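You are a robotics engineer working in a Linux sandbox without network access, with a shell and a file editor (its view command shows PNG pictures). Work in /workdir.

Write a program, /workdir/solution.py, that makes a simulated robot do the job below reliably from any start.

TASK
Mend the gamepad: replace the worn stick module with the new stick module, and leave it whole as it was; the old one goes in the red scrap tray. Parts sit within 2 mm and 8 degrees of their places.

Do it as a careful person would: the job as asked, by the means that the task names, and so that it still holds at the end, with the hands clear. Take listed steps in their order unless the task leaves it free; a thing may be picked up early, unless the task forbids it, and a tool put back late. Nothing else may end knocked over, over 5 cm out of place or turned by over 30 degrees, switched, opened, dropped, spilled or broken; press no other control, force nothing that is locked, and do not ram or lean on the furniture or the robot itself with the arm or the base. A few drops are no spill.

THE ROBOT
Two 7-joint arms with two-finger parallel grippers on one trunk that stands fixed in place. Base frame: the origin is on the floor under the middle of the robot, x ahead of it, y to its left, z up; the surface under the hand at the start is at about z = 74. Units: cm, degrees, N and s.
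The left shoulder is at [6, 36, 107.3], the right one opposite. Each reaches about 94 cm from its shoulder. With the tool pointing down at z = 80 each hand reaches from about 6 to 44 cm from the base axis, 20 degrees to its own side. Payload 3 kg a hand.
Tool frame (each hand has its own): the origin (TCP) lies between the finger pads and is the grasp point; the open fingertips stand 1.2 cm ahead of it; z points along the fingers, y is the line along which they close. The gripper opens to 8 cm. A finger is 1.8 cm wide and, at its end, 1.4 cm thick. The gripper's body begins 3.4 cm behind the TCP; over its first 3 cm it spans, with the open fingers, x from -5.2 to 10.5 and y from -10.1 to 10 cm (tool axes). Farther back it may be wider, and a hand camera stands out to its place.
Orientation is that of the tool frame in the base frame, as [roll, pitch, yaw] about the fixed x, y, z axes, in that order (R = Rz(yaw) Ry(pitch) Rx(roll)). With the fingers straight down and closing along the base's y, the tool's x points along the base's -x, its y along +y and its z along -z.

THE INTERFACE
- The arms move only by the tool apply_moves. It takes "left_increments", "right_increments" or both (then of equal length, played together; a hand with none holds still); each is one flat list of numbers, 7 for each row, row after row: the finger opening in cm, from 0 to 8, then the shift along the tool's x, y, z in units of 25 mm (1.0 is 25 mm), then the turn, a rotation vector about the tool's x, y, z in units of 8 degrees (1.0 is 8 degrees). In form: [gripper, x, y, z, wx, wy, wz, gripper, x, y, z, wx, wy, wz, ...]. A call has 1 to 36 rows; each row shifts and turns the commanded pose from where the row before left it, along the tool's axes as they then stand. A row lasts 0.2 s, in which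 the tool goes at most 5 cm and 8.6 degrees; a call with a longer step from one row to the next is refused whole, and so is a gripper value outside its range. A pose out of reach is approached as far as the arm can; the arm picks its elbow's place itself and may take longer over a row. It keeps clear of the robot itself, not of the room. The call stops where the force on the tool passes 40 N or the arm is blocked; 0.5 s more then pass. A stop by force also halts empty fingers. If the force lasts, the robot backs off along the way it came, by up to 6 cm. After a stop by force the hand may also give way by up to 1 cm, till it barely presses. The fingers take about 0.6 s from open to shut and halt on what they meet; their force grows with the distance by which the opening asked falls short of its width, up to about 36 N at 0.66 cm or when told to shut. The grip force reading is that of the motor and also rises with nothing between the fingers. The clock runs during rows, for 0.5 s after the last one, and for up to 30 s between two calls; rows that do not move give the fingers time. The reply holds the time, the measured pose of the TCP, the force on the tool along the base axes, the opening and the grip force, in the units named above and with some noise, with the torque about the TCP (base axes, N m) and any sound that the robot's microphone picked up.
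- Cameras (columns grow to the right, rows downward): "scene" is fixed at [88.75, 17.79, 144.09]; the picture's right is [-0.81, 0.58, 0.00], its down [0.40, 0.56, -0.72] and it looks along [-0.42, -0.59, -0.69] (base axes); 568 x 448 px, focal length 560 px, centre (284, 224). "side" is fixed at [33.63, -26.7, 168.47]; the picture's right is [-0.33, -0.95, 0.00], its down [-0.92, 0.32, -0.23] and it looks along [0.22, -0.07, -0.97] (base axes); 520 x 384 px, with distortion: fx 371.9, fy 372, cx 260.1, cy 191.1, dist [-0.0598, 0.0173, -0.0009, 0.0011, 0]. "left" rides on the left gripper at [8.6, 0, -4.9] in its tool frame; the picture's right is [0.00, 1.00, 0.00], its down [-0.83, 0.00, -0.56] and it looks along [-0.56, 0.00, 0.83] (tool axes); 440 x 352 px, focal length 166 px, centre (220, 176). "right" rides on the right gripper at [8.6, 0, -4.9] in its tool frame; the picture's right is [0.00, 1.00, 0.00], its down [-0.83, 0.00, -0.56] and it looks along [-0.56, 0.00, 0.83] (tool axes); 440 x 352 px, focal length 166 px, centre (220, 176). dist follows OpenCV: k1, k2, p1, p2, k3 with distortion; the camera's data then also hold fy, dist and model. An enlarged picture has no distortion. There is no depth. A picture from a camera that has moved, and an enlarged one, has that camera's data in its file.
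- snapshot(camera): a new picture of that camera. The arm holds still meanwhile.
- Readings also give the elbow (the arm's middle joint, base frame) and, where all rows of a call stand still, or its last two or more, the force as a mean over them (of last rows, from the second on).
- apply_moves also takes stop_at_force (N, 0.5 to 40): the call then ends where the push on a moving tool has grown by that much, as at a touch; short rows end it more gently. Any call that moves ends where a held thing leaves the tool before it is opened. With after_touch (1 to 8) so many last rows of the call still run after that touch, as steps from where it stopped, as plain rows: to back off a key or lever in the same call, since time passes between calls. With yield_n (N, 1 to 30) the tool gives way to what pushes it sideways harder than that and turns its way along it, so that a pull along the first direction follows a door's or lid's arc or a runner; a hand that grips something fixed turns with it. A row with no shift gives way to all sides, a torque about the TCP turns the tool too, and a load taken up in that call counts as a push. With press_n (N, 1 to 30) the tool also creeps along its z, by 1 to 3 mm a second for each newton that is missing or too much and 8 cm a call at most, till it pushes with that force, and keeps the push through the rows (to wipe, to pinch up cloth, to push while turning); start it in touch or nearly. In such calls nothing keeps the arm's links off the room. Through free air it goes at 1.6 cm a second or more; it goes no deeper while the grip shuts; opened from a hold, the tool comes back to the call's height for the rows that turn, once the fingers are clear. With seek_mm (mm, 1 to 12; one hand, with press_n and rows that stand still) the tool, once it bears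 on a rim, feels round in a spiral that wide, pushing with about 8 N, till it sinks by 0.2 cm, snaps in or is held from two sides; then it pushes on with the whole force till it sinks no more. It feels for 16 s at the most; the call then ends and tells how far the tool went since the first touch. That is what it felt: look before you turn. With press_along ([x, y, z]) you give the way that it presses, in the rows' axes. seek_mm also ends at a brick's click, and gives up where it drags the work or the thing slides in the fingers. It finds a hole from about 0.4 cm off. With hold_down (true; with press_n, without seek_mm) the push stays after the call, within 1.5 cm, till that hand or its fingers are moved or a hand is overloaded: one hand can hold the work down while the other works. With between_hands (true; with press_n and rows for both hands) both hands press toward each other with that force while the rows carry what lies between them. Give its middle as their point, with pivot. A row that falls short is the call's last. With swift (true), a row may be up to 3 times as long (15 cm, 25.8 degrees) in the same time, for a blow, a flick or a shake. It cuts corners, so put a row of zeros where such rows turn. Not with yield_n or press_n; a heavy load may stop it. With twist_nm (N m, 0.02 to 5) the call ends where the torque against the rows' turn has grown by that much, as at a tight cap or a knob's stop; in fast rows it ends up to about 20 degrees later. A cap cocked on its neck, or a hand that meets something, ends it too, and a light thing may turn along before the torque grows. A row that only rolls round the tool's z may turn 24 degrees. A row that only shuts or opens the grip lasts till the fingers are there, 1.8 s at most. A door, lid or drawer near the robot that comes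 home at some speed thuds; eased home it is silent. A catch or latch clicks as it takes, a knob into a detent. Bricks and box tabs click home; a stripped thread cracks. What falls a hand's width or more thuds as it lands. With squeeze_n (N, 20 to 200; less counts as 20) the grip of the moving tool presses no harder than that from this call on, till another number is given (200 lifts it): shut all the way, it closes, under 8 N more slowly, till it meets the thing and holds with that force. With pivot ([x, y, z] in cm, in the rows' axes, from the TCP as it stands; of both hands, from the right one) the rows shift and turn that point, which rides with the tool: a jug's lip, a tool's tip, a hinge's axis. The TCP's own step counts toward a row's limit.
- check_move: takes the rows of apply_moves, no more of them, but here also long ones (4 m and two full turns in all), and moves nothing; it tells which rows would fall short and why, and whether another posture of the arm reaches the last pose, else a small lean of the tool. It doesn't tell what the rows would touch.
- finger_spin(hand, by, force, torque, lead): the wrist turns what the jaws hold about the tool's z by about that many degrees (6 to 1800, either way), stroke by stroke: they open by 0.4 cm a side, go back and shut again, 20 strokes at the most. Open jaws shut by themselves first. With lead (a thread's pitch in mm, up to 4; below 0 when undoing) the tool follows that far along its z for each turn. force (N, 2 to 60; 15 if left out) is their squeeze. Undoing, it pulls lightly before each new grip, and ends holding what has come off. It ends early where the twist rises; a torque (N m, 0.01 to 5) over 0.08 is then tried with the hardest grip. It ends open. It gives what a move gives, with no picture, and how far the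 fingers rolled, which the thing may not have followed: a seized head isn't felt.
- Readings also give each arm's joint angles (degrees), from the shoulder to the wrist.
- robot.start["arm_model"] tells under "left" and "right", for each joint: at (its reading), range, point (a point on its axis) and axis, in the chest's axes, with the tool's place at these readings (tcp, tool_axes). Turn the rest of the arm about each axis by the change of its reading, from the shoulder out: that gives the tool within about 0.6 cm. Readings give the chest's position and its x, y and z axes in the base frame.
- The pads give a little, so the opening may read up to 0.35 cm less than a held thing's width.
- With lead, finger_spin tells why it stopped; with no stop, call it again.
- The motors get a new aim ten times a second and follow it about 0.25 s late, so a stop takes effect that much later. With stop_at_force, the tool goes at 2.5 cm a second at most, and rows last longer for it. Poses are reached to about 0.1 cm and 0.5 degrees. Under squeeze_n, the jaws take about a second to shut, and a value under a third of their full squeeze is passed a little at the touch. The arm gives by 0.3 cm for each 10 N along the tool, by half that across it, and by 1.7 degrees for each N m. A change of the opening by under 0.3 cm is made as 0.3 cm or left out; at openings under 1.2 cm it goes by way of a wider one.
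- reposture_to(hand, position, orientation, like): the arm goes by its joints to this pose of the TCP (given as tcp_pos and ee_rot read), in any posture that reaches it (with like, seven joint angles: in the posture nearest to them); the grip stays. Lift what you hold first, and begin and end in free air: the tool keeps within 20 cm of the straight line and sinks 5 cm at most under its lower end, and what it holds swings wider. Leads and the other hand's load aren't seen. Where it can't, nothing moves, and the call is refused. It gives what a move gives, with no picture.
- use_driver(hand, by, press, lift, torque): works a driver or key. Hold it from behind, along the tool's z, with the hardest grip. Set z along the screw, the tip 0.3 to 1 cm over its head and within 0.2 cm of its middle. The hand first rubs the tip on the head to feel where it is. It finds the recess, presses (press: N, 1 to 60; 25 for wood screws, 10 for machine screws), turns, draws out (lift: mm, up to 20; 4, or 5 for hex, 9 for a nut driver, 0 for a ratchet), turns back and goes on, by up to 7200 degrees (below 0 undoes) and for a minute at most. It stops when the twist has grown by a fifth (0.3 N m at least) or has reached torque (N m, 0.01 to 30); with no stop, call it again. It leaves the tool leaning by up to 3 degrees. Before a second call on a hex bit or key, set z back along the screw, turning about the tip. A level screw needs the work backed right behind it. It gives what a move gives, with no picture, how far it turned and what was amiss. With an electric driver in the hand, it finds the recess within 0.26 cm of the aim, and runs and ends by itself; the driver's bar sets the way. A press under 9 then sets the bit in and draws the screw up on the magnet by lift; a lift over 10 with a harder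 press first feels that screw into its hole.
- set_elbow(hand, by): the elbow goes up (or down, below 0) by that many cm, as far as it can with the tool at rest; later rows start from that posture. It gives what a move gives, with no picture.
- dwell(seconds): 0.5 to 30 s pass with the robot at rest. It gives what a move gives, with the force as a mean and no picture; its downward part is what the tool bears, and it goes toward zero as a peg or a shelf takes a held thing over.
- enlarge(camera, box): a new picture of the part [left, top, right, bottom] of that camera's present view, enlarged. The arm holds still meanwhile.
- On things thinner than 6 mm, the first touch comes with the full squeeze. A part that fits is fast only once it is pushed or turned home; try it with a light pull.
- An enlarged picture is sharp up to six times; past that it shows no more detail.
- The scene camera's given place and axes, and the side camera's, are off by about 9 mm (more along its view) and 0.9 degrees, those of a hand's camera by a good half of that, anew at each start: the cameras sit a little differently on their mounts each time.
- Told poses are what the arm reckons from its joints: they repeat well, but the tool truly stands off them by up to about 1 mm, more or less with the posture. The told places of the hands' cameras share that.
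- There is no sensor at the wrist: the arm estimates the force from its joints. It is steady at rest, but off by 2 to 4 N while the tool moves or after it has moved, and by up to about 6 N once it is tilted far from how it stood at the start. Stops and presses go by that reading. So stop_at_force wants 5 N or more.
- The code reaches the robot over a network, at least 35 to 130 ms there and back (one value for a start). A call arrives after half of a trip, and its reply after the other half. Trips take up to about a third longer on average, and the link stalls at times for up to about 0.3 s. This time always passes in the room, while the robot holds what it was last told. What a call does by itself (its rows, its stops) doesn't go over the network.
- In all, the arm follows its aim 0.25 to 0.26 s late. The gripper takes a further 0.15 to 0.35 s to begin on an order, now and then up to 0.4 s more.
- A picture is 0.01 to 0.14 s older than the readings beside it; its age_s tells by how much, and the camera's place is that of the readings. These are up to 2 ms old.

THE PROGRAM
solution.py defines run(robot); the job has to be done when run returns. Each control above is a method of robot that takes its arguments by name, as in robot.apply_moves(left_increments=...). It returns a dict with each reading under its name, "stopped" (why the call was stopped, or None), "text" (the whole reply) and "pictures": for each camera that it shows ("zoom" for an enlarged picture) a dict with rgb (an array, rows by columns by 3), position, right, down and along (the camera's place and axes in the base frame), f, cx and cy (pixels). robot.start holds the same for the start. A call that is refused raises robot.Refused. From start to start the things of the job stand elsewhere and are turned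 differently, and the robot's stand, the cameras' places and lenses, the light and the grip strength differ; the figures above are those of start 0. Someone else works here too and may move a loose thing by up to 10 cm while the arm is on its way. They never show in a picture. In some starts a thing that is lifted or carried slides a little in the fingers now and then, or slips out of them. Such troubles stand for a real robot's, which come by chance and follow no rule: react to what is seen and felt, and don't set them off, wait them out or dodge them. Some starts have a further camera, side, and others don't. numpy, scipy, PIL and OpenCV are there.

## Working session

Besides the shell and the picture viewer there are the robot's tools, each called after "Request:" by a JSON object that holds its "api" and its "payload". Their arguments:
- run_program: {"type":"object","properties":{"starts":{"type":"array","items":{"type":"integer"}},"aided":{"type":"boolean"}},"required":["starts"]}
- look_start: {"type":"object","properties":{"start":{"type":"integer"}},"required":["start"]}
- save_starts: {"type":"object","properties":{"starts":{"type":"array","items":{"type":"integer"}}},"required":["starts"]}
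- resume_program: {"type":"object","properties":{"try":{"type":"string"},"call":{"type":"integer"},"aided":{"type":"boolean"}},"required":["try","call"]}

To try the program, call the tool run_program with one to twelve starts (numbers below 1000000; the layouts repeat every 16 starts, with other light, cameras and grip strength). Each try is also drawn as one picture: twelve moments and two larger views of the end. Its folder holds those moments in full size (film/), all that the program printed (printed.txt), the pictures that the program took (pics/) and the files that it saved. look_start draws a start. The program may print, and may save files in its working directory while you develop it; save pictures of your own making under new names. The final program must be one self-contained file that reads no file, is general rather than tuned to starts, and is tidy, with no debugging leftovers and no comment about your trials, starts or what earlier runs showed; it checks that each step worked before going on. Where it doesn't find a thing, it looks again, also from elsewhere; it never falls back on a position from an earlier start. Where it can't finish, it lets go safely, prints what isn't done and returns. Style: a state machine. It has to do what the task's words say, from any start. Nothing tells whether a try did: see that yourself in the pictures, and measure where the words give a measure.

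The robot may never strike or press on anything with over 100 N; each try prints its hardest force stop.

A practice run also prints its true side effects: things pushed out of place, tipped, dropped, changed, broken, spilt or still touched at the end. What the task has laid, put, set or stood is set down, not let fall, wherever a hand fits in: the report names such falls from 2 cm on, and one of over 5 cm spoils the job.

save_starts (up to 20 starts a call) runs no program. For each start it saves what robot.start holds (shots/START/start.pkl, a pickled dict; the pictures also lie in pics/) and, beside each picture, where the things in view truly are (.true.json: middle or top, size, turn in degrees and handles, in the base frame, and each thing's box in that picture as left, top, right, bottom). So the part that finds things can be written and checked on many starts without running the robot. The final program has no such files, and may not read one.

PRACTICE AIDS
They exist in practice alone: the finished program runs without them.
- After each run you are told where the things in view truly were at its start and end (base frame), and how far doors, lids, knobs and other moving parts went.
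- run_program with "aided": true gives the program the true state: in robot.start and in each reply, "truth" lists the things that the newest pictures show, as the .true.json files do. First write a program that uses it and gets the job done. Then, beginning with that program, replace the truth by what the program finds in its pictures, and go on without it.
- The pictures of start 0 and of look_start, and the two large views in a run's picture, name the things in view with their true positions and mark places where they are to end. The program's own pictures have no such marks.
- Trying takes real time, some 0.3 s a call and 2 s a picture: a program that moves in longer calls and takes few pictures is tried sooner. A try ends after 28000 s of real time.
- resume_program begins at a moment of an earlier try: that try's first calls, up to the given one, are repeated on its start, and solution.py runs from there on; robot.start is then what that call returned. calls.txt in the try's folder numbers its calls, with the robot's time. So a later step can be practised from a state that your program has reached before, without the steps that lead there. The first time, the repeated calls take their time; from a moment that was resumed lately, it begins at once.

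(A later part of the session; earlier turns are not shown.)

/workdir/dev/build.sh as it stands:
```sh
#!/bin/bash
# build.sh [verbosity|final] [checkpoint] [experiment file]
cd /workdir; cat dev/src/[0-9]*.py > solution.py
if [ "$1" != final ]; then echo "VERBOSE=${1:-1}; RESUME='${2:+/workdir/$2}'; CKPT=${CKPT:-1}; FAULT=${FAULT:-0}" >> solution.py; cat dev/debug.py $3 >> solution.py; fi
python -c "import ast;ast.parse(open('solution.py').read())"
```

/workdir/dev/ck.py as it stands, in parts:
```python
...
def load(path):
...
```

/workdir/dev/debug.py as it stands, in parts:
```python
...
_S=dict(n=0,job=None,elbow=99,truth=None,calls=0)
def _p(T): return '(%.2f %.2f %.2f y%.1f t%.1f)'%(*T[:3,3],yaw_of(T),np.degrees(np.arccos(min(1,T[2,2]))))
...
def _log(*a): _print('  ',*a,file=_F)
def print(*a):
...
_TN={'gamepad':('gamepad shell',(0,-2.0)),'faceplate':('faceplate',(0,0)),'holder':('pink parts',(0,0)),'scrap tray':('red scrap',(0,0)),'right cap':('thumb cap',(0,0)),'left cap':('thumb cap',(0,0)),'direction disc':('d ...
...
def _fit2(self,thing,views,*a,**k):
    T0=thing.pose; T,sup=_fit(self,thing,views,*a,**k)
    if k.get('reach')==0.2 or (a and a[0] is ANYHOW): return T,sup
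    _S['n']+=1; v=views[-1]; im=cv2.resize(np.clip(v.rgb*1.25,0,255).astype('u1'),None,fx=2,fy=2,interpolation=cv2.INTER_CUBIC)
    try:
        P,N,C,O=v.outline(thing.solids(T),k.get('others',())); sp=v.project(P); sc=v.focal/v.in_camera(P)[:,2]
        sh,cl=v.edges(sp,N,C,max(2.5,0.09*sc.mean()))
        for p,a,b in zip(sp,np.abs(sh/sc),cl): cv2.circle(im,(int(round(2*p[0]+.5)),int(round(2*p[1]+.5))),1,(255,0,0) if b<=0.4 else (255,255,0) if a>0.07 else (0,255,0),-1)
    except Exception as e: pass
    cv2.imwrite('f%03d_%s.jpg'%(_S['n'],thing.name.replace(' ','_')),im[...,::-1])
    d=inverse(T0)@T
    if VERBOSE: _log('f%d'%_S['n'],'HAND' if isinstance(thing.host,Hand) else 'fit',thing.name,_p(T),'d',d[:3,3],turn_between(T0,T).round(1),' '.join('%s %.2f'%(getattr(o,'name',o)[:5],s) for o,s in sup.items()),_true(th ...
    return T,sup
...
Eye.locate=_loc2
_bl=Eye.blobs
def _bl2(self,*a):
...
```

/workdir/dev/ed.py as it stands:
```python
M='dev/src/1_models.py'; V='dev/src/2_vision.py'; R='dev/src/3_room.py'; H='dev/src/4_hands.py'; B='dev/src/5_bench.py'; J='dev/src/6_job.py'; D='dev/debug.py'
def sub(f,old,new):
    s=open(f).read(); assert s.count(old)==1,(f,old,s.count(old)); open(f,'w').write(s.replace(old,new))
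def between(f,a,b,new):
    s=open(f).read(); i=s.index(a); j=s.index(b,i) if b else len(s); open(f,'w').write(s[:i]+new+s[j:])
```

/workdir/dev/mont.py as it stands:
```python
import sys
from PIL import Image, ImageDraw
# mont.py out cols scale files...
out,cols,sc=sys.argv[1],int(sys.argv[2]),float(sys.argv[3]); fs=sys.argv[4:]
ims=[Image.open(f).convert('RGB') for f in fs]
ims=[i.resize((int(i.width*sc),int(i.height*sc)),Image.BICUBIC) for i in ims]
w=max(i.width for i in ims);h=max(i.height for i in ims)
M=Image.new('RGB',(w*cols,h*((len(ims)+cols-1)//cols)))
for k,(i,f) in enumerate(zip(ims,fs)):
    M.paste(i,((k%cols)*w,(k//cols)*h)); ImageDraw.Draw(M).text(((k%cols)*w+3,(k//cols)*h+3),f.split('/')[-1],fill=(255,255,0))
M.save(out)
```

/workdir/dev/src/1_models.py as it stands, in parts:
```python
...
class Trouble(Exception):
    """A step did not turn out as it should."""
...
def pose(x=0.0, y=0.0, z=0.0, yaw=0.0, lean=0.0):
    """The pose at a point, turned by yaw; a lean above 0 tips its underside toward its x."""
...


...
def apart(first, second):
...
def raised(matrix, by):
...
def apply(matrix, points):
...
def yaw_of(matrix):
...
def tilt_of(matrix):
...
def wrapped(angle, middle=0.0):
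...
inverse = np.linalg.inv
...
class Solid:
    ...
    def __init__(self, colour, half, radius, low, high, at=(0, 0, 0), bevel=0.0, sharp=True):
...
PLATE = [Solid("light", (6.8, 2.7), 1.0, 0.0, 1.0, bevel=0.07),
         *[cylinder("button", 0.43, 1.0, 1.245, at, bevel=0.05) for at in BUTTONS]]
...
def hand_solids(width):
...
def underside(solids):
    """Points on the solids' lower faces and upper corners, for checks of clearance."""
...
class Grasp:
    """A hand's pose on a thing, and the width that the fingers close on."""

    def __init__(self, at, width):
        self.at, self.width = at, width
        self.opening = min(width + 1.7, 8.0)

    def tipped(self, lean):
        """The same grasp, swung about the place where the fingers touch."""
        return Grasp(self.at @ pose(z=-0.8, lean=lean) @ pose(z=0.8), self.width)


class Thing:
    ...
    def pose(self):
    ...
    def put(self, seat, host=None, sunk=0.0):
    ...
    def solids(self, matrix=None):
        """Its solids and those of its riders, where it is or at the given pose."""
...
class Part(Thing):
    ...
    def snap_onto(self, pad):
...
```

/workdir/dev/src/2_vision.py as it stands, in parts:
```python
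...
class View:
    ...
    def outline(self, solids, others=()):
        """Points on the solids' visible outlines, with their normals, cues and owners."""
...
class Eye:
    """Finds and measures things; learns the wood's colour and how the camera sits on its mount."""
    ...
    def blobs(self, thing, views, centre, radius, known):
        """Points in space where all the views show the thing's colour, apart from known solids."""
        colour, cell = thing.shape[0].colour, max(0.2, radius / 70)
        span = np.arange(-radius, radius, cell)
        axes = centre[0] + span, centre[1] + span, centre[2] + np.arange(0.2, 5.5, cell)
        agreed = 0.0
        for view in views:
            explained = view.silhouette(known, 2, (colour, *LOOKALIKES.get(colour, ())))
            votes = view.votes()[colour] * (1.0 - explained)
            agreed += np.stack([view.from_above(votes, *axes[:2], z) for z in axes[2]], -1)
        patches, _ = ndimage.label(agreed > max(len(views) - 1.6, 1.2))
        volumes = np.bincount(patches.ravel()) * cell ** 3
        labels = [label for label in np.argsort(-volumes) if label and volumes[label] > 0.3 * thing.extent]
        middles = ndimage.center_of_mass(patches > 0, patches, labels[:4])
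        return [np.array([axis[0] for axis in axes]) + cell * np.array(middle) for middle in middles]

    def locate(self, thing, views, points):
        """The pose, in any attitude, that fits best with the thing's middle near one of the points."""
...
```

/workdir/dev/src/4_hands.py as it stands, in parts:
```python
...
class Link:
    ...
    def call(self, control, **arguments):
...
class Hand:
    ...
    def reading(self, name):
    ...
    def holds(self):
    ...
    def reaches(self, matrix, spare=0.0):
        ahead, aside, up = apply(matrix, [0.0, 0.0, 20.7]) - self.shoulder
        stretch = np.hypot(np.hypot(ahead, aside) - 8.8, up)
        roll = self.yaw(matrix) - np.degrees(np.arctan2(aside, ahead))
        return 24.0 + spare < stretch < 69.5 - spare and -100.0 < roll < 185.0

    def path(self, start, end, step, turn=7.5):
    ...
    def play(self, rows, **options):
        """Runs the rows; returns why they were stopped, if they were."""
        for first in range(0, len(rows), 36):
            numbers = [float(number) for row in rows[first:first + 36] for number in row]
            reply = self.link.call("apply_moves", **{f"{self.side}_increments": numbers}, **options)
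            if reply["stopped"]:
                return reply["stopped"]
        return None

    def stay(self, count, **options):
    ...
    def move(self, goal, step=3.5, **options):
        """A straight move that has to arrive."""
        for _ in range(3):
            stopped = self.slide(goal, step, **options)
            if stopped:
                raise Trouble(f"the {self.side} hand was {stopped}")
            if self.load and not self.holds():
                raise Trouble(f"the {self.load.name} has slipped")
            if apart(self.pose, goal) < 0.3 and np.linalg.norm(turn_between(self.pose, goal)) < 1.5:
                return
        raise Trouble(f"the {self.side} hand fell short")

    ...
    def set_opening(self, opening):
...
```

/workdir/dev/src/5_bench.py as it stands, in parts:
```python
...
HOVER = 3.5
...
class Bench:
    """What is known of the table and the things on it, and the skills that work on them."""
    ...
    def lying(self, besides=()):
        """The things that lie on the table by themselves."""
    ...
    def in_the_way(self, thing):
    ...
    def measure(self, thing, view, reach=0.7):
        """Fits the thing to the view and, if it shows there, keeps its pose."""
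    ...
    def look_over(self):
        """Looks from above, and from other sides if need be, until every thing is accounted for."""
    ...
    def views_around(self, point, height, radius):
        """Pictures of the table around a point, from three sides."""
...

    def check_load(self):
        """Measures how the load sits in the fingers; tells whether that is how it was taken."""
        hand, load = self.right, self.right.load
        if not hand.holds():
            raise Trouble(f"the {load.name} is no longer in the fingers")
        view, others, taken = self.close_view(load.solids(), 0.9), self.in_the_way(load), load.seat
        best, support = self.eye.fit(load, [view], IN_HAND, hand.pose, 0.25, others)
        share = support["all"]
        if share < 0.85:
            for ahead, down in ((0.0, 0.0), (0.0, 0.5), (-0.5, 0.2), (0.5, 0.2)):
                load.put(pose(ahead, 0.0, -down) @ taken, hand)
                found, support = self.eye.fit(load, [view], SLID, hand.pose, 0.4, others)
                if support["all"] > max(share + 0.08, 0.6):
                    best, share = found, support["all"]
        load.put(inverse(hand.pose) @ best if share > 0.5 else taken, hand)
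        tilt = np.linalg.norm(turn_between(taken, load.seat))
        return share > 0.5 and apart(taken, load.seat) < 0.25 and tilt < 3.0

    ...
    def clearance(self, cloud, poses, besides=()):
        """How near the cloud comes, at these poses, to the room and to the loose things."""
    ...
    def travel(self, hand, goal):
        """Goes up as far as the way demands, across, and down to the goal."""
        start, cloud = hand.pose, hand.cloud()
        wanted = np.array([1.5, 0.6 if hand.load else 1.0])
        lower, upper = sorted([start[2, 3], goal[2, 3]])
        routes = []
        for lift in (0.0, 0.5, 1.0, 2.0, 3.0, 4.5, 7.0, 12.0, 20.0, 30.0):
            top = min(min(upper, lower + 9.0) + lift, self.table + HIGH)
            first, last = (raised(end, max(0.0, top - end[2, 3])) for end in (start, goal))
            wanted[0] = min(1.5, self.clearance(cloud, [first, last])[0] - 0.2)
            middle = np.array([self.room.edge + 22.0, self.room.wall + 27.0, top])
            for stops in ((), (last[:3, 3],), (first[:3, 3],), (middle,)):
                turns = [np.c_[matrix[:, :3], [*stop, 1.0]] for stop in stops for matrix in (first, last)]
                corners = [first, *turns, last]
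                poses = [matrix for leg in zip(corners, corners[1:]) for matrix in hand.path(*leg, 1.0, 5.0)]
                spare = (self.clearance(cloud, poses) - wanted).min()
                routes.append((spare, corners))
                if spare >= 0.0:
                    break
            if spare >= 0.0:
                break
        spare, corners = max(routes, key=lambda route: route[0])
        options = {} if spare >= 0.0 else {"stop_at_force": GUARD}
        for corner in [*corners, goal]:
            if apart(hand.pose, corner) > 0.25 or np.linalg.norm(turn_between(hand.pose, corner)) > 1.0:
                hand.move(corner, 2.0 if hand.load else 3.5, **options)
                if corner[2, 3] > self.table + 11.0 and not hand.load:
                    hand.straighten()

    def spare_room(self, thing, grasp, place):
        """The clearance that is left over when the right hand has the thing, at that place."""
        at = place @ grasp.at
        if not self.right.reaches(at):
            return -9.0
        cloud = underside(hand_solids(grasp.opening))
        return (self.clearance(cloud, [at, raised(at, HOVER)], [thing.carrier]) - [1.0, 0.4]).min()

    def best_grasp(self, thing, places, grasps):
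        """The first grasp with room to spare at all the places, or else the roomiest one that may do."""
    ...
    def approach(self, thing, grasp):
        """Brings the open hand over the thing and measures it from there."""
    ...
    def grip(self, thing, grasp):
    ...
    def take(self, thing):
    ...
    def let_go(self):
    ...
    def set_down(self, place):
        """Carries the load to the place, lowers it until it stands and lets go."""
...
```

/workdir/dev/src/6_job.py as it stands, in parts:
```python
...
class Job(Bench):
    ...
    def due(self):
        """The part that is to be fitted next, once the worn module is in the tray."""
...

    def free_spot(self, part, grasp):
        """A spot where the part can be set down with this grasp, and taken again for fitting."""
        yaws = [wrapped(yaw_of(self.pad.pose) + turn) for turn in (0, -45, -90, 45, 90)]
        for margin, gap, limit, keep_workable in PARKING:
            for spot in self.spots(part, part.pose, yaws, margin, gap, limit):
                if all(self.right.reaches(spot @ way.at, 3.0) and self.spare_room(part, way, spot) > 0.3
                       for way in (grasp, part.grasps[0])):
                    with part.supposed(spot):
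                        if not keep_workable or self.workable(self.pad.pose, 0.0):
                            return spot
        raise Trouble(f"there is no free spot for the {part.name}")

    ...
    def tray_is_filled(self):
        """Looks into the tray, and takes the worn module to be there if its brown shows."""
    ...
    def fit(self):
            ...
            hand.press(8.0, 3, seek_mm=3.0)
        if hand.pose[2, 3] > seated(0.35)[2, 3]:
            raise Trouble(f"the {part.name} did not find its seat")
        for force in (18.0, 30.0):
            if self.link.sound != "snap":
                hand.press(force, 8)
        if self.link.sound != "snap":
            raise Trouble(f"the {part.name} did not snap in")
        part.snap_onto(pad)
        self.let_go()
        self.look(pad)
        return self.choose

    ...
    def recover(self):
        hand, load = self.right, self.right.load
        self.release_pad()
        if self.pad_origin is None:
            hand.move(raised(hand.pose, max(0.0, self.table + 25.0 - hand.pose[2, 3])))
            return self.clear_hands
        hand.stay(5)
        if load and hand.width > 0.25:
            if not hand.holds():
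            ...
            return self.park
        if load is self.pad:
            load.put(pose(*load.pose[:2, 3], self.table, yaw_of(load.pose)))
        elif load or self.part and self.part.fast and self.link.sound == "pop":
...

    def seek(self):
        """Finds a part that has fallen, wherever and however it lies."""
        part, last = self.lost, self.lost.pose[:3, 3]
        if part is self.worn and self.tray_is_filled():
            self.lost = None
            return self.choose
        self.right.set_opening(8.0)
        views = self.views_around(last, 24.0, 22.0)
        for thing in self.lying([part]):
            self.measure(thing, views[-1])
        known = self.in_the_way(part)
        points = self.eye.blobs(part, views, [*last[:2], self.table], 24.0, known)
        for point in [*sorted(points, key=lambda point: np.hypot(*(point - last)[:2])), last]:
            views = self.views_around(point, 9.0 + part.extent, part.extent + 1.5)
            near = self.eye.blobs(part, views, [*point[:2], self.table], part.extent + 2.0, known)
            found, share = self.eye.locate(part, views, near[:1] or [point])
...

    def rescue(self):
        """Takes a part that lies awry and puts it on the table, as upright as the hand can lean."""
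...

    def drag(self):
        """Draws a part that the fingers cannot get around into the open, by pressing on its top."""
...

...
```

```bash
cd /workdir && ls runs/046_start52/film | head -20; sed -n '268,283p' runs/046_start52/calls.txt | tr '\n' ';'; python dev/mont.py dev/o.png 1 1.0 runs/046_start52/f033_locate.jpg
```

```text
00_0s.png
01_42s.png
02_78s.png
03_117s.png
04_166s.png
05_232s.png
06_364s.png
07_502s.png
08_652s.png
09_762s.png
10_896s.png
11_999s.png
268 444.2 s apply_moves;269 445.3 s dwell;270 445.5 s enlarge;271 450.5 s apply_moves;272 457.1 s apply_moves;273 458.2 s apply_moves;274 459.0 s apply_moves;275 460.1 s apply_moves;276 461.2 s apply_moves;277 462.2 s apply_moves;278 463.3 s apply_moves;279 464.3 s apply_moves;280 465.9 s apply_moves;281 467.6 s apply_moves;282 469.1 s apply_moves;283 471.8 s apply_moves;
```

View /workdir/dev/o.png

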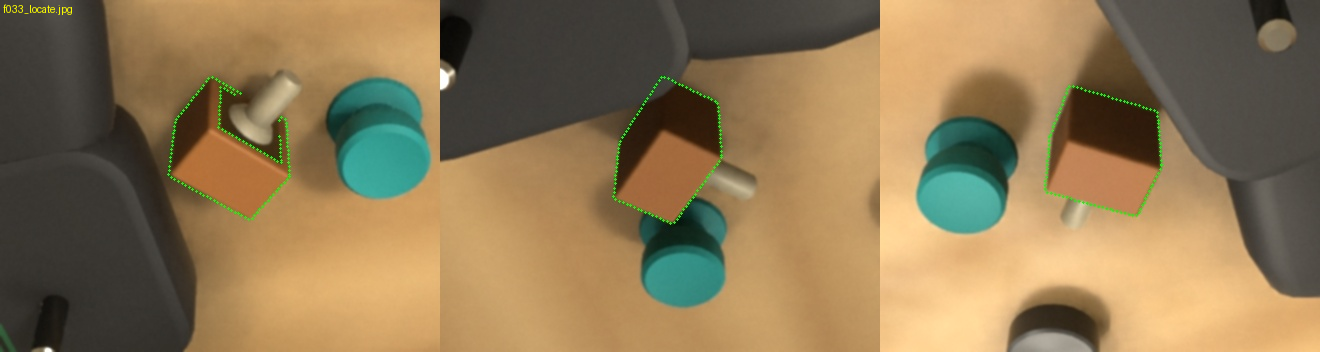

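```bash
cd /workdir && python - <<'EOF'
exec(open('dev/ed.py').read())
sub(H,'''            if reply["stopped"]:
                return reply["stopped"]
''','''            if self.load and not self.holds():
                raise Trouble(f"the {self.load.name} has slipped")
            if reply["stopped"]:
                return reply["stopped"]
''')
sub(H,'''            if self.load and not self.holds():
                raise Trouble(f"the {self.load.name} has slipped")
            if apart(''','''            if apart(''')
sub(J,'''        hand.stay(5)
        if load and hand.width > 0.25:''','''        self.link.call("dwell", seconds=1.5)
        if load and load is self.due() and self.link.sound == "snap":
            load.snap_onto(self.pad)
        elif load and hand.width > 0.25:''')
sub(J,'''        if load is self.pad:
            load.put(''','''        elif load is self.pad:
            load.put(''')
sub(J,'''        part.snap_onto(pad)
        self.let_go()
''','''        part.snap_onto(pad)
        self.link.sound = None
        self.let_go()
''')
sub(J,'''        if not hand.holds():
            raise Trouble("the worn module is no longer in the fingers")
''','')
sub(B,'''        if not hand.holds():
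            raise Trouble(f"the {load.name} is no longer in the fingers")
''','')
sub(M,'''    def __init__(self, at, width):
        self.at, self.width = at, width
        self.opening = min(width + 1.7, 8.0)
''','''    def __init__(self, at, width, play=1.7):
        self.at, self.width = at, width
        self.opening = min(width + play, 8.0)
''')
sub(M,'''        return Grasp(self.at @ pose(z=-0.8, lean=lean) @ pose(z=0.8), self.width)
''','''        return Grasp(self.at @ pose(z=-0.8, lean=lean) @ pose(z=0.8), self.width, 0.9)
''')
sub(B,'''        return (self.clearance(cloud, [at, raised(at, HOVER)], [thing.carrier]) - [1.0, 0.4]).min()
''','''        room, things = self.clearance(cloud, [at, raised(at, HOVER)], [thing.carrier])
        return min(room - 1.0, things - 0.4, 2.0 * (things - 0.4))
''')
sub(V,'''        middles = ndimage.center_of_mass(patches > 0, patches, labels[:4])
''','''        middles = ndimage.center_of_mass(patches > 0, patches, labels)
''')
between(J,'''    def seek(self):''','''    def rescue(self):''','''    def seek(self):
        """Finds a part that has fallen, wherever and however it lies."""
        part = self.lost
        if part is self.worn and self.tray_is_filled():
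            self.lost = None
            return self.choose
        found = self.hunt(part)
        if tilt_of(found) > 7.0 or found[2, 3] > self.table + 0.25:
            part.put(found)
            return self.rescue
        self.lost = None
        part.put(pose(*found[:2, 3], self.table, yaw_of(found)))
        return self.choose

''')
sub(B,'''    def check_load(self):''','''    def hunt(self, part):
        """The pose of a fallen part: its colour is looked for, then its shape is fitted from close by."""
        def sightings(around, height, radius):
            views = self.views_around(around, height, radius)
            for thing in self.lying([part]):
                self.measure(thing, views[-1])
            points = self.eye.blobs(part, views, [*around[:2], self.table], radius + 1.0, self.in_the_way(part))
            points = [point for point in points if self.room.clearance(point[None])[0] > 0.0]
            return views, sorted(points, key=lambda point: np.hypot(*(point - around)[:2]))

        self.right.set_opening(8.0)
        last, best = part.pose[:3, 3], (None, 0.5)
        for point in [*sightings(last, 24.0, 22.0)[1][:3], last]:
            views, near = sightings(point, 9.0 + part.extent, part.extent + 2.0)
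            best = max(best, self.eye.locate(part, views, near[:2] or [point]), key=lambda tried: tried[1])
            if best[1] > 0.7:
                break
        if best[0] is None:
            raise Trouble(f"the {part.name} has not turned up")
        return best[0]

    def check_load(self):''')
sub(D,'''    try:
        P,N,C,O=v.outline(thing.solids(T),k.get('others',())); sp''','''    try:
        P,N,C,O=v.outline(thing.solids(T),k.get('others',())); P[0]; sp''')
EOF
cat > dev/exp/e22.py <<'EOF'
def _tr(job,part):
    job.link.call('snapshot',camera='scene')
    n=_TN[part.name][0]
    return [(t['centre'],t.get('tilt')) for t in _S['truth'] if t['name'].startswith(n) and t.get('centre') and np.hypot(*(np.array(t['centre'])-part.pose[:3,3])[:2])<9]
def experiment(job):
    rng=np.random.default_rng(SEED); hand=job.right
    for trial in range(TRIALS):
        parts=[p for p in (*job.covers,job.new,job.worn) if p and not p.fast and p.name in NAMES and p.host is not job.tray]
        part=job.part=parts[trial%len(parts)]
        try:
            grasp=job.best_grasp(part,[part.pose],part.grasps)
            if grasp is None: print('no grasp',part.name); continue
            job.approach(part,grasp); job.grip(part,grasp); job.take(part); hand.move(raised(hand.pose,1.2),0.3)
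            start=hand.pose; goal=raised(job.pad.pose@part.home@inverse(part.seat),part.entry+0.8)
            d=(start-goal)[:2,3]; a=np.arctan2(d[1],d[0])+rng.normal()*0.5; r=rng.uniform(0,7)
            off=np.array([np.cos(a),np.sin(a)]); v=rng.choice([0.0,1.0,2.0])
            p0=pose(*(off*(r+2*v)),0.8*(part.shape is not PLATE))@goal; job.travel(hand,p0)
            rows=np.array(hand.rows([pose(*(-off*v*k))@p0 for k in range(4)])); rows[:,0]=min(8,hand.width+1.2)
            job.link.call('apply_moves',right_increments=rows.ravel().tolist())
            hand.stay(1)
            hand.stay(5)
        except Trouble as t: pass
        n0=_S['calls']; print('DROP',part.name,_tr(job,part))
        state,tr,seq=job.recover,0,[]
        while state!=job.choose and tr<4 and len(seq)<24:
            seq.append(state.__name__[:4])
            try: state=state()
            except Trouble as t: tr+=1; print('  ',state.__name__,str(t)[:90]); state=job.recover
        print('  ->',' '.join(seq),'calls',_S['calls']-n0,_p(part.pose),_tr(job,part))
        if state!=job.choose: print('FAILED'); return
        try: job.look_over()
        except Trouble as t: print('look_over',t); return
EOF
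grep "^>" runs/046_start49/log.txt | grep -E "take_up|take_off worn" | tr '\n' ';'; echo; grep "^>" runs/046_start48/log.txt | grep -E "take_up|take_off worn" | tr '\n' ';'; echo;  grep "^>" runs/046_start52/log.txt | grep -E "take_up|take_off worn|scrap" | tr '\n' ';'
```

```text
> take_off worn module #201 t319 elb 17;> take_up new module #248 t399 elb 17;> take_up new module #300 t480 elb 17;> take_up faceplate #338 t536 elb 17;> take_up faceplate #442 t718 elb 16;> take_up direction disc #482 t775 elb 16;> take_up left cap #518 t822 elb 16;> take_up right cap #550 t867 elb 16;
> take_off worn module #239 t355 elb 20;> take_up new module #282 t425 elb 20;> take_up faceplate #321 t481 elb 20;> take_up faceplate #427 t659 elb 19;> take_up direction disc #469 t718 elb 18;> take_up direction disc #486 t738 elb 18;> take_up direction disc #517 t781 elb 18;> take_up direction disc #558 t847 elb 18;> take_up left cap #597 t900 elb 18;> take_up right cap #634 t948 elb 18;
> take_off worn module #206 t338 elb 16;> scrap worn module #234 t390 elb 16;
```

```bash
cd /workdir && cat > dev/drop.sh <<'EOF'
#!/bin/bash
# drop.sh checkpoint seed trials names
cd /workdir; (echo "SEED=$2; TRIALS=$3; NAMES='$4'"; cat dev/exp/e22.py) > dev/exp/cur.py; dev/build.sh 1 $1 dev/exp/cur.py
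EOF
chmod +x dev/drop.sh; dev/drop.sh runs/046_start49/ck_482.pkl 1 9 "right cap, left cap, direction disc"
```

```text
(no output)
```

Request:
{"api": "resume_program", "payload": {"try": "046_start49", "call": 482, "aided": true}}

```text
start 49: the program ran to its end; ended at 977 s after 120 calls; force stops 0; side effects: gp thumb right is still touched; picture: runs/047_start49/film.png
truly, at the start (base frame, cm): gamepad shell middle [57.9, -29.5, 75.9], turned -93.0 degrees; stick module middle [74.2, -14.3, 76.0], turned -85.0 degrees; faceplate middle [59.9, -29.6, 76.8], turned -93.0 degrees; thumb cap middle [59.1, -27.7, 78.1], turned -93.0 degrees; thumb cap middle [58.9, -31.5, 78.1], turned -93.0 degrees; direction disc middle [60.8, -24.9, 77.7], turned -93.0 degrees; red scrap tray top [55.0, -9.5, 74.4], turned 90.0 degrees; blue plug middle [57.4, 2.6, 74.6], turned -90.0 degrees; red scrap tray middle [55.0, -9.5, 75.0], turned -90.0 degrees; blue plug middle [57.4, 7.4, 74.6], turned -90.0 degrees; pink parts holder middle [74.2, -14.3, 74.5], turned -85.0 degrees; orange plug middle [57.4, 13.6, 74.5], turned -90.0 degrees; blue lead middle [46.2, 5.0, 74.3]; orange plug middle [57.4, 18.4, 74.5], turned -90.0 degrees; wiring chart middle [89.4, 21.5, 92.8], turned -90.0 degrees; orange lead middle [46.2, 16.0, 74.3]
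truly, at the end (base frame, cm): gamepad shell middle [57.6, -28.9, 75.9], turned -94.0 degrees; stick module middle [58.8, -27.1, 76.8], turned -94.0 degrees; stick module middle [58.6, -30.9, 76.8], turned -94.0 degrees; faceplate middle [59.6, -29.0, 76.8], turned -94.0 degrees; thumb cap middle [50.2, -29.1, 74.9], turned -93.0 degrees; thumb cap middle [74.9, -38.3, 79.7], turned -64.0 degrees; direction disc middle [62.4, -17.2, 74.4], turned -93.0 degrees; worn stick module middle [55.0, -9.4, 75.8], turned -124.0 degrees; red scrap tray top [55.0, -9.5, 74.4], turned 90.0 degrees; gamepad leaflet middle [90.7, -28.9, 87.3], turned -98.0 degrees; pink parts holder middle [74.2, -14.2, 74.5], turned -86.0 degrees; red scrap tray middle [55.0, -9.5, 75.0], turned -90.0 degrees; green lead middle [46.2, 27.0, 74.3]; orange lead middle [46.2, 16.0, 74.3]; green plug middle [57.7, 29.4, 74.6], turned -90.0 degrees; green plug middle [57.7, 24.6, 74.6], turned -90.0 degrees
#501 DROP right cap []
#501 LOST right cap (63.62 -35.17 79.86 y-93.6 t0.4) pad (59.62 -29.01 74.05 y-93.8 t0.0)
#595    rescue the right hand was stopped in row 2 (right hand): the arm was blocked (forearm on somethin
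#597 HARD hardest press of base, trunk or arm so far: 34 N
#597    recover the right hand was stopped in row 2 (right hand): the arm was blocked; the commanded pose 
#599    recover the right hand was stopped in row 3 (right hand): the arm was blocked (forearm on somethin
#601    recover the right hand was stopped in row 3 (right hand): the arm was blocked (forearm on somethin
#602   -> reco seek resc seek resc reco reco reco calls 101 (74.93 -38.33 78.55 y176.7 t0.3) [([74.9, -38.3, 79.7], 128)]
#602 FAILED
```

```bash
cd /workdir && cut -c1-260 runs/047_start49/log.txt | grep -v "fit \(holder\|scrap\|left\|gamepad\|direc\)"; python dev/mont.py dev/o.png 1 0.8 runs/047_start49/f*_locate.jpg
```

```text
   f62 fit right cap (66.47 -40.53 74.05 y-93.1 t0.0) d [-0.02 -0.02  0.  ] [0. 0. 0.] right 1.00 all 1.00 T[0. 0. 0.] y-93.0 t0 
DROP right cap []
LOST right cap (63.62 -35.17 79.86 y-93.6 t0.4) pad (59.62 -29.01 74.05 y-93.8 t0.0)
> recover right cap #501 t800 elb 17
> seek right cap #504 t807 elb 17
   blobs [ 73.28 -38.32  75.17]
   blobs [ 73.22 -38.21  75.19]
   f73 LOCATE right cap [[ 73.22 -38.21  75.19]] (72.74 -37.57 74.98 y128.4 t89.8) 0.96 T[0. 0. 0.] y38.0 t90 cpu 2
> rescue right cap #532 t848 elb 13
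   #547 r [72.55, -38.12, 76.67] [180.0, -45.1, -3.6] F [3.3, 0.1, 0.1] w 1.84 E [ 36 -35 121]  {} right hand out of reach, approached as far as the arm can: row 5 (row 5: joint 6 at its end (1 is at the shoulder); short by 0.4 cm and 0.0 degrees)
> seek right cap #549 t879 elb 13
   blobs [ 75.62 -38.44  75.48]
   blobs [ 75.61 -38.37  75.37]
   f84 LOCATE right cap [[ 75.61 -38.37  75.37]] (75.67 -38.41 75.75 y-25.0 t177.1) 1.00 T[-0. -0. -0.] y106.0 t180 cpu 2
> rescue right cap #578 t926 elb 13
   #595 r [74.38, -38.53, 79.1] [179.6, -44.8, -3.0] F [2.7, 0.1, 0.0] w 1.94 E [ 34 -43 123]  {} the right forearm leant on something, up to 33 N | stopped in row 2 (right hand): the arm was blocked (forearm on something outside)
   rescue the right hand was stopped in row 2 (right hand): the arm was blocked (forearm on somethin
> recover right cap #595 t968 elb 11
HARD hardest press of base, trunk or arm so far: 34 N
   #597 r [74.32, -38.46, 79.2] [179.5, -44.8, -2.9] F [3.1, 0.2, -0.4] w 1.94 E [ 34 -43 123]  {} the right forearm leant on something, up to 37 N | stopped in row 2 (right hand): the arm was blocked
   recover the right hand was stopped in row 2 (right hand): the arm was blocked; the commanded pose 
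> recover right cap #597 t971 elb 11
   #599 r [74.4, -38.4, 79.75] [179.5, -44.8, -2.9] F [2.0, 1.1, -1.6] w 1.94 E [ 34 -43 124]  {} the right forearm leant on something, up to 16 N | stopped in row 3 (right hand): the arm was blocked (forearm on something outside)
   recover the right hand was stopped in row 3 (right hand): the arm was blocked (forearm on somethin
> recover right cap #599 t974 elb 11
   #601 r [74.37, -38.29, 80.12] [179.6, -44.8, -3.0] F [3.4, -0.3, -1.7] w 1.94 E [ 33 -43 124]  {} the right forearm leant on something, up to 12 N | stopped in row 3 (right hand): the arm was blocked (forearm on something outside)
   recover the right hand was stopped in row 3 (right hand): the arm was blocked (forearm on somethin
  -> reco seek resc seek resc reco reco reco calls 101 (74.93 -38.33 78.55 y176.7 t0.3) [([74.9, -38.3, 79.7], 128)]
FAILED
```

View /workdir/dev/o.png

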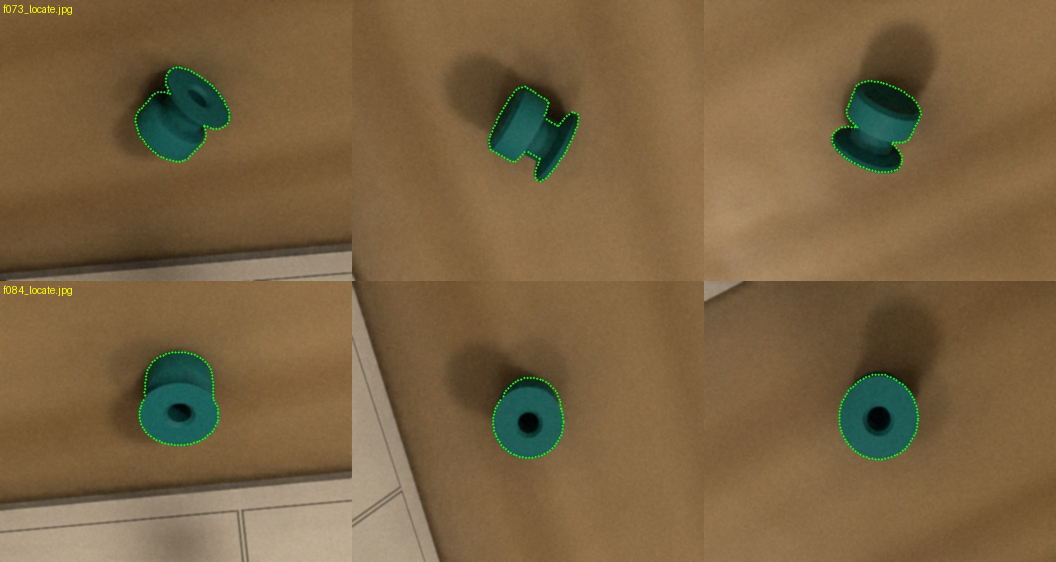

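```bash
cd /workdir && python - <<'EOF'
exec(open('dev/ed.py').read())
sub(H,'''        ahead, aside, up = apply(matrix, [0.0, 0.0, 20.7]) - self.shoulder
''','''        """Whether the arm gets there, without its wrist leaning far out or toward the wall."""
        ahead, aside, up = apply(matrix, [0.0, 0.0, 20.7]) - self.shoulder
''')
sub(H,'''        return 24.0 + spare < stretch < 69.5 - spare and -100.0 < roll < 185.0
''','''        return (24.0 + spare < stretch < 69.5 - spare and -100.0 < roll < 185.0
                and matrix[0, 2] < 0.45 and matrix[1, 2] > -0.45)
''')
sub(J,'''    def free_spot(self, part, grasp):
        """A spot where the part can be set down with this grasp, and taken again for fitting."""
        yaws = [wrapped(yaw_of(self.pad.pose) + turn) for turn in (0, -45, -90, 45, 90)]
''','''    def free_spot(self, part, grasp, yaws=None):
        """A spot where the part can be set down with this grasp, and taken again for fitting."""
        yaws = yaws or [wrapped(yaw_of(self.pad.pose) + turn) for turn in (0, -45, -90, 45, 90)]
''')
between(J,'''    def rescue(self):''','''    def drag(self):''','''    def rescue(self):
        """Takes a part that lies awry and stands it on the table, by changing the hand's lean.

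        Where the lean falls short of that, the part is laid down so that the next attempt can do it.
        """
        hand, part = self.right, self.lost
        options = []
        for grasp, lean in itertools.product(part.grasps, range(-180, 180, 5)):
            taken = grasp.tipped(lean)
            at = part.pose @ taken.at
            if tilt_of(grasp.at) > 1.0 or tilt_of(at) > 48.0 or not hand.reaches(at):
                continue
            if apply(at, underside(hand_solids(taken.opening)))[:, 2].min() < self.table + 0.1:
                continue
            for attitude in (0, 90, -90, 180, -180):
                kept = np.clip(lean - attitude, -45, 22)
                rest = abs(lean - attitude - kept)
                cost = (rest + 0.3 * tilt_of(at) + 0.3 * abs(kept) + 60.0 * abs(at[2, 1])
                        + 20.0 * grasp.at[2, 3] + 2.0 * abs(grasp.at[0, 3]))
                if rest < 30.0:
                    options.append((cost + abs(attitude) * (part is not self.worn), taken, grasp.tipped(kept)))
        options.sort(key=lambda option: option[0])
        taken = self.best_grasp(part, [part.pose], [option[1] for option in options])
        if taken is None:
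            return self.drag
        hand.set_opening(taken.opening)
        self.travel(hand, raised(part.pose @ taken.at, HOVER))
        self.grip(part, taken)
        hand.grasp = next(option[2] for option in options if option[1] is taken)
        if part.symmetry < 360:
            hand.grasp.at = pose(yaw=180.0 - yaw_of(hand.grasp.at)) @ hand.grasp.at
        part.put(inverse(hand.grasp.at), hand)
        hand.move(raised(hand.pose, 2.5), 0.3)
        if part is self.worn:
            self.lost = None
            return self.scrap
        self.set_down(self.free_spot(part, hand.grasp, [-60.0, -85.0, -35.0]))
        return self.seek

''')
sub(D,'''_bl=Eye.blobs''','''_gr=Bench.grip
def _gr2(self,thing,grasp):
    if self.lost: _log('GRIP',thing.name,'hand',_p(thing.pose@grasp.at),'rel',_p(grasp.at),'w',grasp.width,'spare %.2f'%self.spare_room(thing,grasp,thing.pose))
    return _gr(self,thing,grasp)
Bench.grip=_gr2
_bl=Eye.blobs''')
EOF
dev/drop.sh runs/046_start49/ck_482.pkl 1 9 "right cap, left cap, direction disc"
```

```text
(no output)
```

Request:
{"api": "resume_program", "payload": {"try": "046_start49", "call": 482, "aided": true}}

```text
start 49: the program ran to its end; ended at 962 s after 117 calls; force stops 0; side effects: none; picture: runs/048_start49/film.png
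truly, at the start (base frame, cm): gamepad shell middle [57.9, -29.5, 75.9], turned -93.0 degrees; stick module middle [74.2, -14.3, 76.0], turned -85.0 degrees; faceplate middle [59.9, -29.6, 76.8], turned -93.0 degrees; thumb cap middle [59.1, -27.7, 78.1], turned -93.0 degrees; thumb cap middle [58.9, -31.5, 78.1], turned -93.0 degrees; direction disc middle [60.8, -24.9, 77.7], turned -93.0 degrees; red scrap tray top [55.0, -9.5, 74.4], turned 90.0 degrees; blue plug middle [57.4, 2.6, 74.6], turned -90.0 degrees; red scrap tray middle [55.0, -9.5, 75.0], turned -90.0 degrees; blue plug middle [57.4, 7.4, 74.6], turned -90.0 degrees; pink parts holder middle [74.2, -14.3, 74.5], turned -85.0 degrees; orange plug middle [57.4, 13.6, 74.5], turned -90.0 degrees; blue lead middle [46.2, 5.0, 74.3]; orange plug middle [57.4, 18.4, 74.5], turned -90.0 degrees; wiring chart middle [89.4, 21.5, 92.8], turned -90.0 degrees; orange lead middle [46.2, 16.0, 74.3]
truly, at the end (base frame, cm): gamepad shell middle [57.6, -28.9, 75.9], turned -94.0 degrees; stick module middle [58.8, -27.1, 76.8], turned -94.0 degrees; stick module middle [58.6, -30.9, 76.8], turned -94.0 degrees; faceplate middle [59.6, -29.0, 76.8], turned -94.0 degrees; thumb cap middle [50.2, -29.1, 74.9], turned -93.0 degrees; thumb cap middle [70.7, -35.7, 75.0], turned -102.0 degrees; direction disc middle [62.4, -17.2, 74.4], turned -93.0 degrees; worn stick module middle [55.0, -9.4, 75.8], turned -124.0 degrees; red scrap tray top [55.0, -9.5, 74.4], turned 90.0 degrees; gamepad leaflet middle [90.7, -28.9, 87.3], turned -98.0 degrees; pink parts holder middle [74.2, -14.2, 74.5], turned -86.0 degrees; red scrap tray middle [55.0, -9.5, 75.0], turned -90.0 degrees; green lead middle [46.2, 27.0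, 74.3]; lens brush middle [47.0, 49.0, 78.4], turned -90.0 degrees; orange lead middle [46.2, 16.0, 74.3]; blue plug middle [57.4, 2.6, 74.6], turned -90.0 degrees
#501 DROP right cap [([70.7, -35.7, 75.0], 93)]
#501 LOST right cap (63.61 -35.18 79.88 y-93.7 t0.3) pad (59.62 -29.01 74.05 y-93.8 t0.0)
#526    seek the right hand was stopped in row 11 (right hand): the arm was blocked (forearm on somethi
#550 HARD hardest press of base, trunk or arm so far: 31 N
#550    seek the right hand was stopped in row 11 (right hand): the arm was blocked (forearm on somethi
#574 HARD hardest press of base, trunk or arm so far: 38 N
#574    seek the right hand was stopped in row 11 (right hand): the arm was blocked; the commanded pose
#598 HARD hardest press of base, trunk or arm so far: 46 N
#598    seek the right hand was stopped in row 11 (right hand): the arm was blocked (forearm on somethi
#599   -> reco seek reco seek reco seek reco seek calls 98 (63.61 -35.18 79.88 y-93.7 t0.3) [([70.7, -35.7, 75.0], 93)]
#599 FAILED
```

```bash
cd /workdir && cut -c1-260 runs/048_start49/log.txt | grep -v "fit \(holder\|scrap\|left\|gamepad\|direc\)" | head -12; sed -n '515,528p' runs/048_start49/calls.txt | tr '\n' ';'; ls runs/048_start49/film
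```

```text
   f62 fit right cap (66.46 -40.53 74.05 y-93.1 t0.0) d [-0.01 -0.03  0.  ] [0. 0. 0.] right 1.00 all 1.00 T[0. 0. 0.] y-93.0 t0 
DROP right cap [([70.7, -35.7, 75.0], 93)]
LOST right cap (63.61 -35.18 79.88 y-93.7 t0.3) pad (59.62 -29.01 74.05 y-93.8 t0.0)
> recover right cap #501 t800 elb 17
> seek right cap #504 t806 elb 17
   blobs [ 70.64 -35.7   75.26]
   #526 r [72.1, -36.56, 84.36] [-179.8, -0.4, -42.9] F [0.6, -1.2, 0.8] w 8.0 E [ 31 -42 127]  {} the right forearm leant on something, up to 31 N | stopped in row 11 (right hand): the arm was blocked (forearm on something outside)
   seek the right hand was stopped in row 11 (right hand): the arm was blocked (forearm on somethi
> recover right cap #526 t843 elb 11
> seek right cap #528 t846 elb 11
   blobs [ 70.65 -35.68  75.22]
HARD hardest press of base, trunk or arm so far: 31 N
515 824.7 s reposture_to;516 825.8 s dwell;517 825.9 s enlarge;518 831.4 s apply_moves;519 832.8 s reposture_to;520 834.0 s apply_moves;521 835.1 s dwell;522 835.2 s enlarge;523 838.2 s apply_moves;524 839.3 s dwell;525 839.4 s enlarge;526 843.0 s apply_moves;527 845.1 s dwell;528 846.4 s reposture_to;00_775s.png
01_800s.png
02_800s.png
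03_843s.png
04_843s.png
05_888s.png
06_888s.png
07_935s.png
08_935s.png
09_962s.png
10_962s.png
11_962s.png
```

View /workdir/runs/048_start49/film.png

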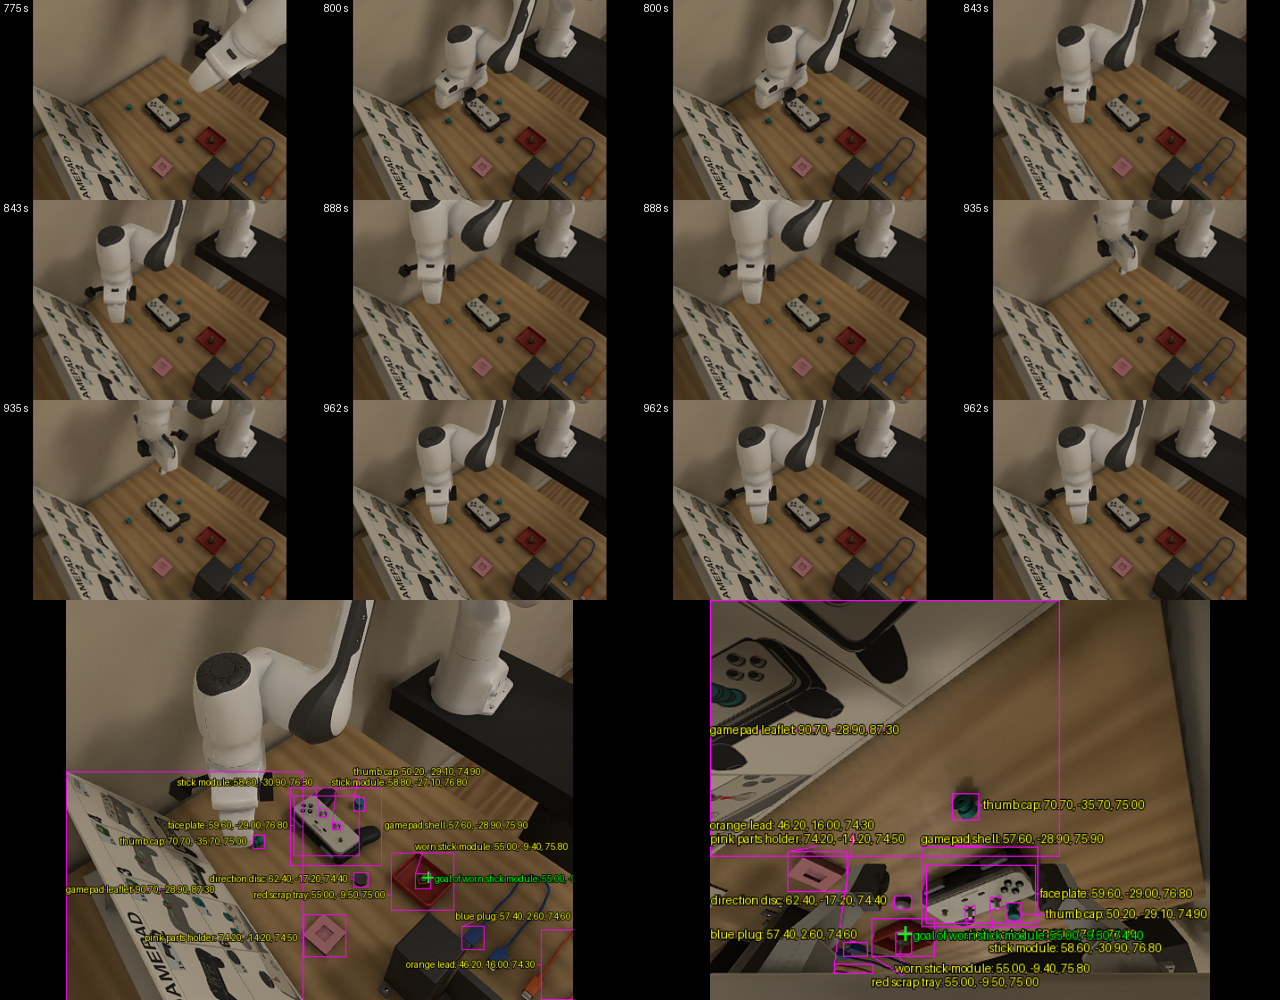

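```bash
cd /workdir && cat > dev/exp/e23.py <<'EOF'
def experiment(job):
    hand=job.right
    def st(tag): print(tag,_p(hand.pose),'E',np.round(hand.reading('elbow'),1),np.round(hand.reading('joint angles')).astype(int))
    print('wall',job.room.wall)
    for x,y in ((68,-28),(46,-28)):
        job.travel(hand,pose(x,y,90,0)); st('a')
        for yaw in (50,100,150):
            hand.move(pose(x,y,90,yaw)); st('y')
        for by in (3,10):
            r=job.link.call('set_elbow',hand='right',by=by); st('set%d'%by); print([l for l in r['text'].split('\n') if not l.startswith(('left','right_','right j','chest'))])
        for yaw in (100,0,-80):
            hand.move(pose(x,y,90,yaw)); st('y')
        r=job.link.call('set_elbow',hand='right',by=10); st('set')
EOF
dev/build.sh 1 runs/046_start49/ck_482.pkl dev/exp/e23.py
```

```text
(no output)
```

Request:
{"api": "resume_program", "payload": {"try": "046_start49", "call": 482, "aided": true}}

```text
start 49: the program ran to its end; ended at 821 s after 23 calls; force stops 0; side effects: none; picture: runs/049_start49/film.png
truly, at the start (base frame, cm): gamepad shell middle [57.9, -29.5, 75.9], turned -93.0 degrees; stick module middle [74.2, -14.3, 76.0], turned -85.0 degrees; faceplate middle [59.9, -29.6, 76.8], turned -93.0 degrees; thumb cap middle [59.1, -27.7, 78.1], turned -93.0 degrees; thumb cap middle [58.9, -31.5, 78.1], turned -93.0 degrees; direction disc middle [60.8, -24.9, 77.7], turned -93.0 degrees; red scrap tray top [55.0, -9.5, 74.4], turned 90.0 degrees; blue plug middle [57.4, 2.6, 74.6], turned -90.0 degrees; red scrap tray middle [55.0, -9.5, 75.0], turned -90.0 degrees; blue plug middle [57.4, 7.4, 74.6], turned -90.0 degrees; pink parts holder middle [74.2, -14.3, 74.5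], turned -85.0 degrees; orange plug middle [57.4, 13.6, 74.5], turned -90.0 degrees; blue lead middle [46.2, 5.0, 74.3]; orange plug middle [57.4, 18.4, 74.5], turned -90.0 degrees; wiring chart middle [89.4, 21.5, 92.8], turned -90.0 degrees; orange lead middle [46.2, 16.0, 74.3]
truly, at the end (base frame, cm): gamepad shell middle [57.6, -28.9, 75.9], turned -94.0 degrees; stick module middle [58.8, -27.1, 76.8], turned -94.0 degrees; stick module middle [58.6, -30.9, 76.8], turned -94.0 degrees; faceplate middle [59.6, -29.0, 76.8], turned -94.0 degrees; thumb cap middle [50.2, -29.1, 74.9], turned -93.0 degrees; thumb cap middle [66.5, -40.5, 74.9], turned -93.0 degrees; direction disc middle [62.4, -17.2, 74.4], turned -93.0 degrees; worn stick module middle [55.0, -9.4, 75.8], turned -124.0 degrees; red scrap tray top [55.0, -9.5, 74.4], turned 90.0 degrees; red scrap tray middle [55.0, -9.5, 75.0], turned -90.0 degrees; pink parts holder middle [74.2, -14.2, 74.5], turned -86.0 degrees; blue plug middle [57.4, 2.6, 74.6], turned -90.0 degrees; blue lead middle [46.2, 5.0, 74.3]; green lead middle [46.2, 27.0, 74.3]; lens brush middle [47.0, 49.0, 78.4], turned -90.0 degrees; orange lead middle [46.2, 16.0, 74.3]
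#482 wall -53.5
#485 a (68.01 -27.99 90.00 y-0.1 t0.1) E [ 26.8 -33.3 132.4] [  8  25   0 110   0  44   7]
#486 y (68.00 -28.01 90.08 y50.4 t0.1) E [ 27.  -34.9 132.3] [  0  25   8 110  -5  45 -40]
#487 y (67.96 -28.02 90.04 y99.7 t0.3) E [ 27.1 -36.7 132.2] [ -8  26  16 110 -10  45 -86]
#488 y (68.01 -27.89 89.92 y150.3 t0.2) E [ 27.5 -38.5 131.8] [ -16   28   25  110  -16   46 -132]
#489 set3 (68.05 -27.94 89.93 y150.0 t0.1) E [ 27.  -34.6 132.3] [   1   26    7  110   -4   44 -140]
#489 ['clock: 789.2', 'right hand out of reach, approached as far as the arm can: row 1']
#490 set10 (68.07 -27.96 89.90 y150.0 t0.1) E [ 27.  -34.6 132.2] [   1   26    7  110   -4   44 -140]
#490 ['clock: 790.1', 'right hand out of reach, approached as far as the arm can: row 1']
#491 y (68.02 -28.00 89.99 y100.0 t0.2) E [ 26.7 -32.9 132.3] [ 10  25  -2 110   2  44 -94]
#492 y (67.97 -28.00 89.98 y-0.0 t0.2) E [ 26.3 -29.3 132. ] [ 26  27 -19 110  12  45  -1]
#493 y (68.04 -27.96 90.02 y-80.1 t0.4) E [ 25.8 -26.1 131.3] [ 38  30 -33 110  22  47  74]
#494 set (68.03 -27.98 90.00 y-79.9 t0.3) E [ 26.  -27.9 131.8] [ 32  28 -26 110  16  46  77]
#496 a (45.95 -27.98 90.01 y-0.1 t0.2) E [ 11.1 -34.8 139.5] [  8  -5   4 155   0  31  11]
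#497 y (46.09 -28.00 90.01 y50.5 t0.1) E [ 11.3 -34.9 139.5] [ 11  -5   0 154   0  31 -39]
#498 y (45.97 -28.04 90.03 y99.8 t0.0) E [ 11.2 -35.1 139.5] [ 14  -5  -3 155   0  31 -88]
#499 y (46.01 -27.95 90.00 y150.2 t0.1) E [ 11.3 -35.3 139.5] [  17   -5   -6  155   -1   31 -138]
#500 set3 (46.01 -27.94 90.00 y150.0 t0.1) E [ 11.3 -35.3 139.5] [  17   -5   -6  155   -1   31 -138]
#500 ['clock: 810.7', 'right hand out of reach, approached as far as the arm can: row 1']
#501 set10 (46.01 -27.94 90.00 y150.0 t0.1) E [ 11.3 -35.3 139.5] [  17   -5   -6  155   -1   31 -138]
#501 ['clock: 811.6', 'right hand out of reach, approached as far as the arm can: row 1']
#502 y (46.00 -28.01 89.99 y99.8 t0.0) E [ 11.2 -35.1 139.5] [ 14  -5  -3 155   0  31 -88]
#503 y (46.02 -28.02 89.99 y0.1 t0.2) E [ 11.2 -34.7 139.5] [  7  -5   4 155   0  31  11]
#504 y (46.01 -28.03 89.98 y-80.0 t0.1) E [ 11.1 -34.5 139.5] [  2  -5   9 155   2  31  90]
#505 set (46.01 -28.03 89.97 y-79.8 t0.1) E [ 11.1 -34.5 139.5] [  2  -5   9 155   2  31  90]
```

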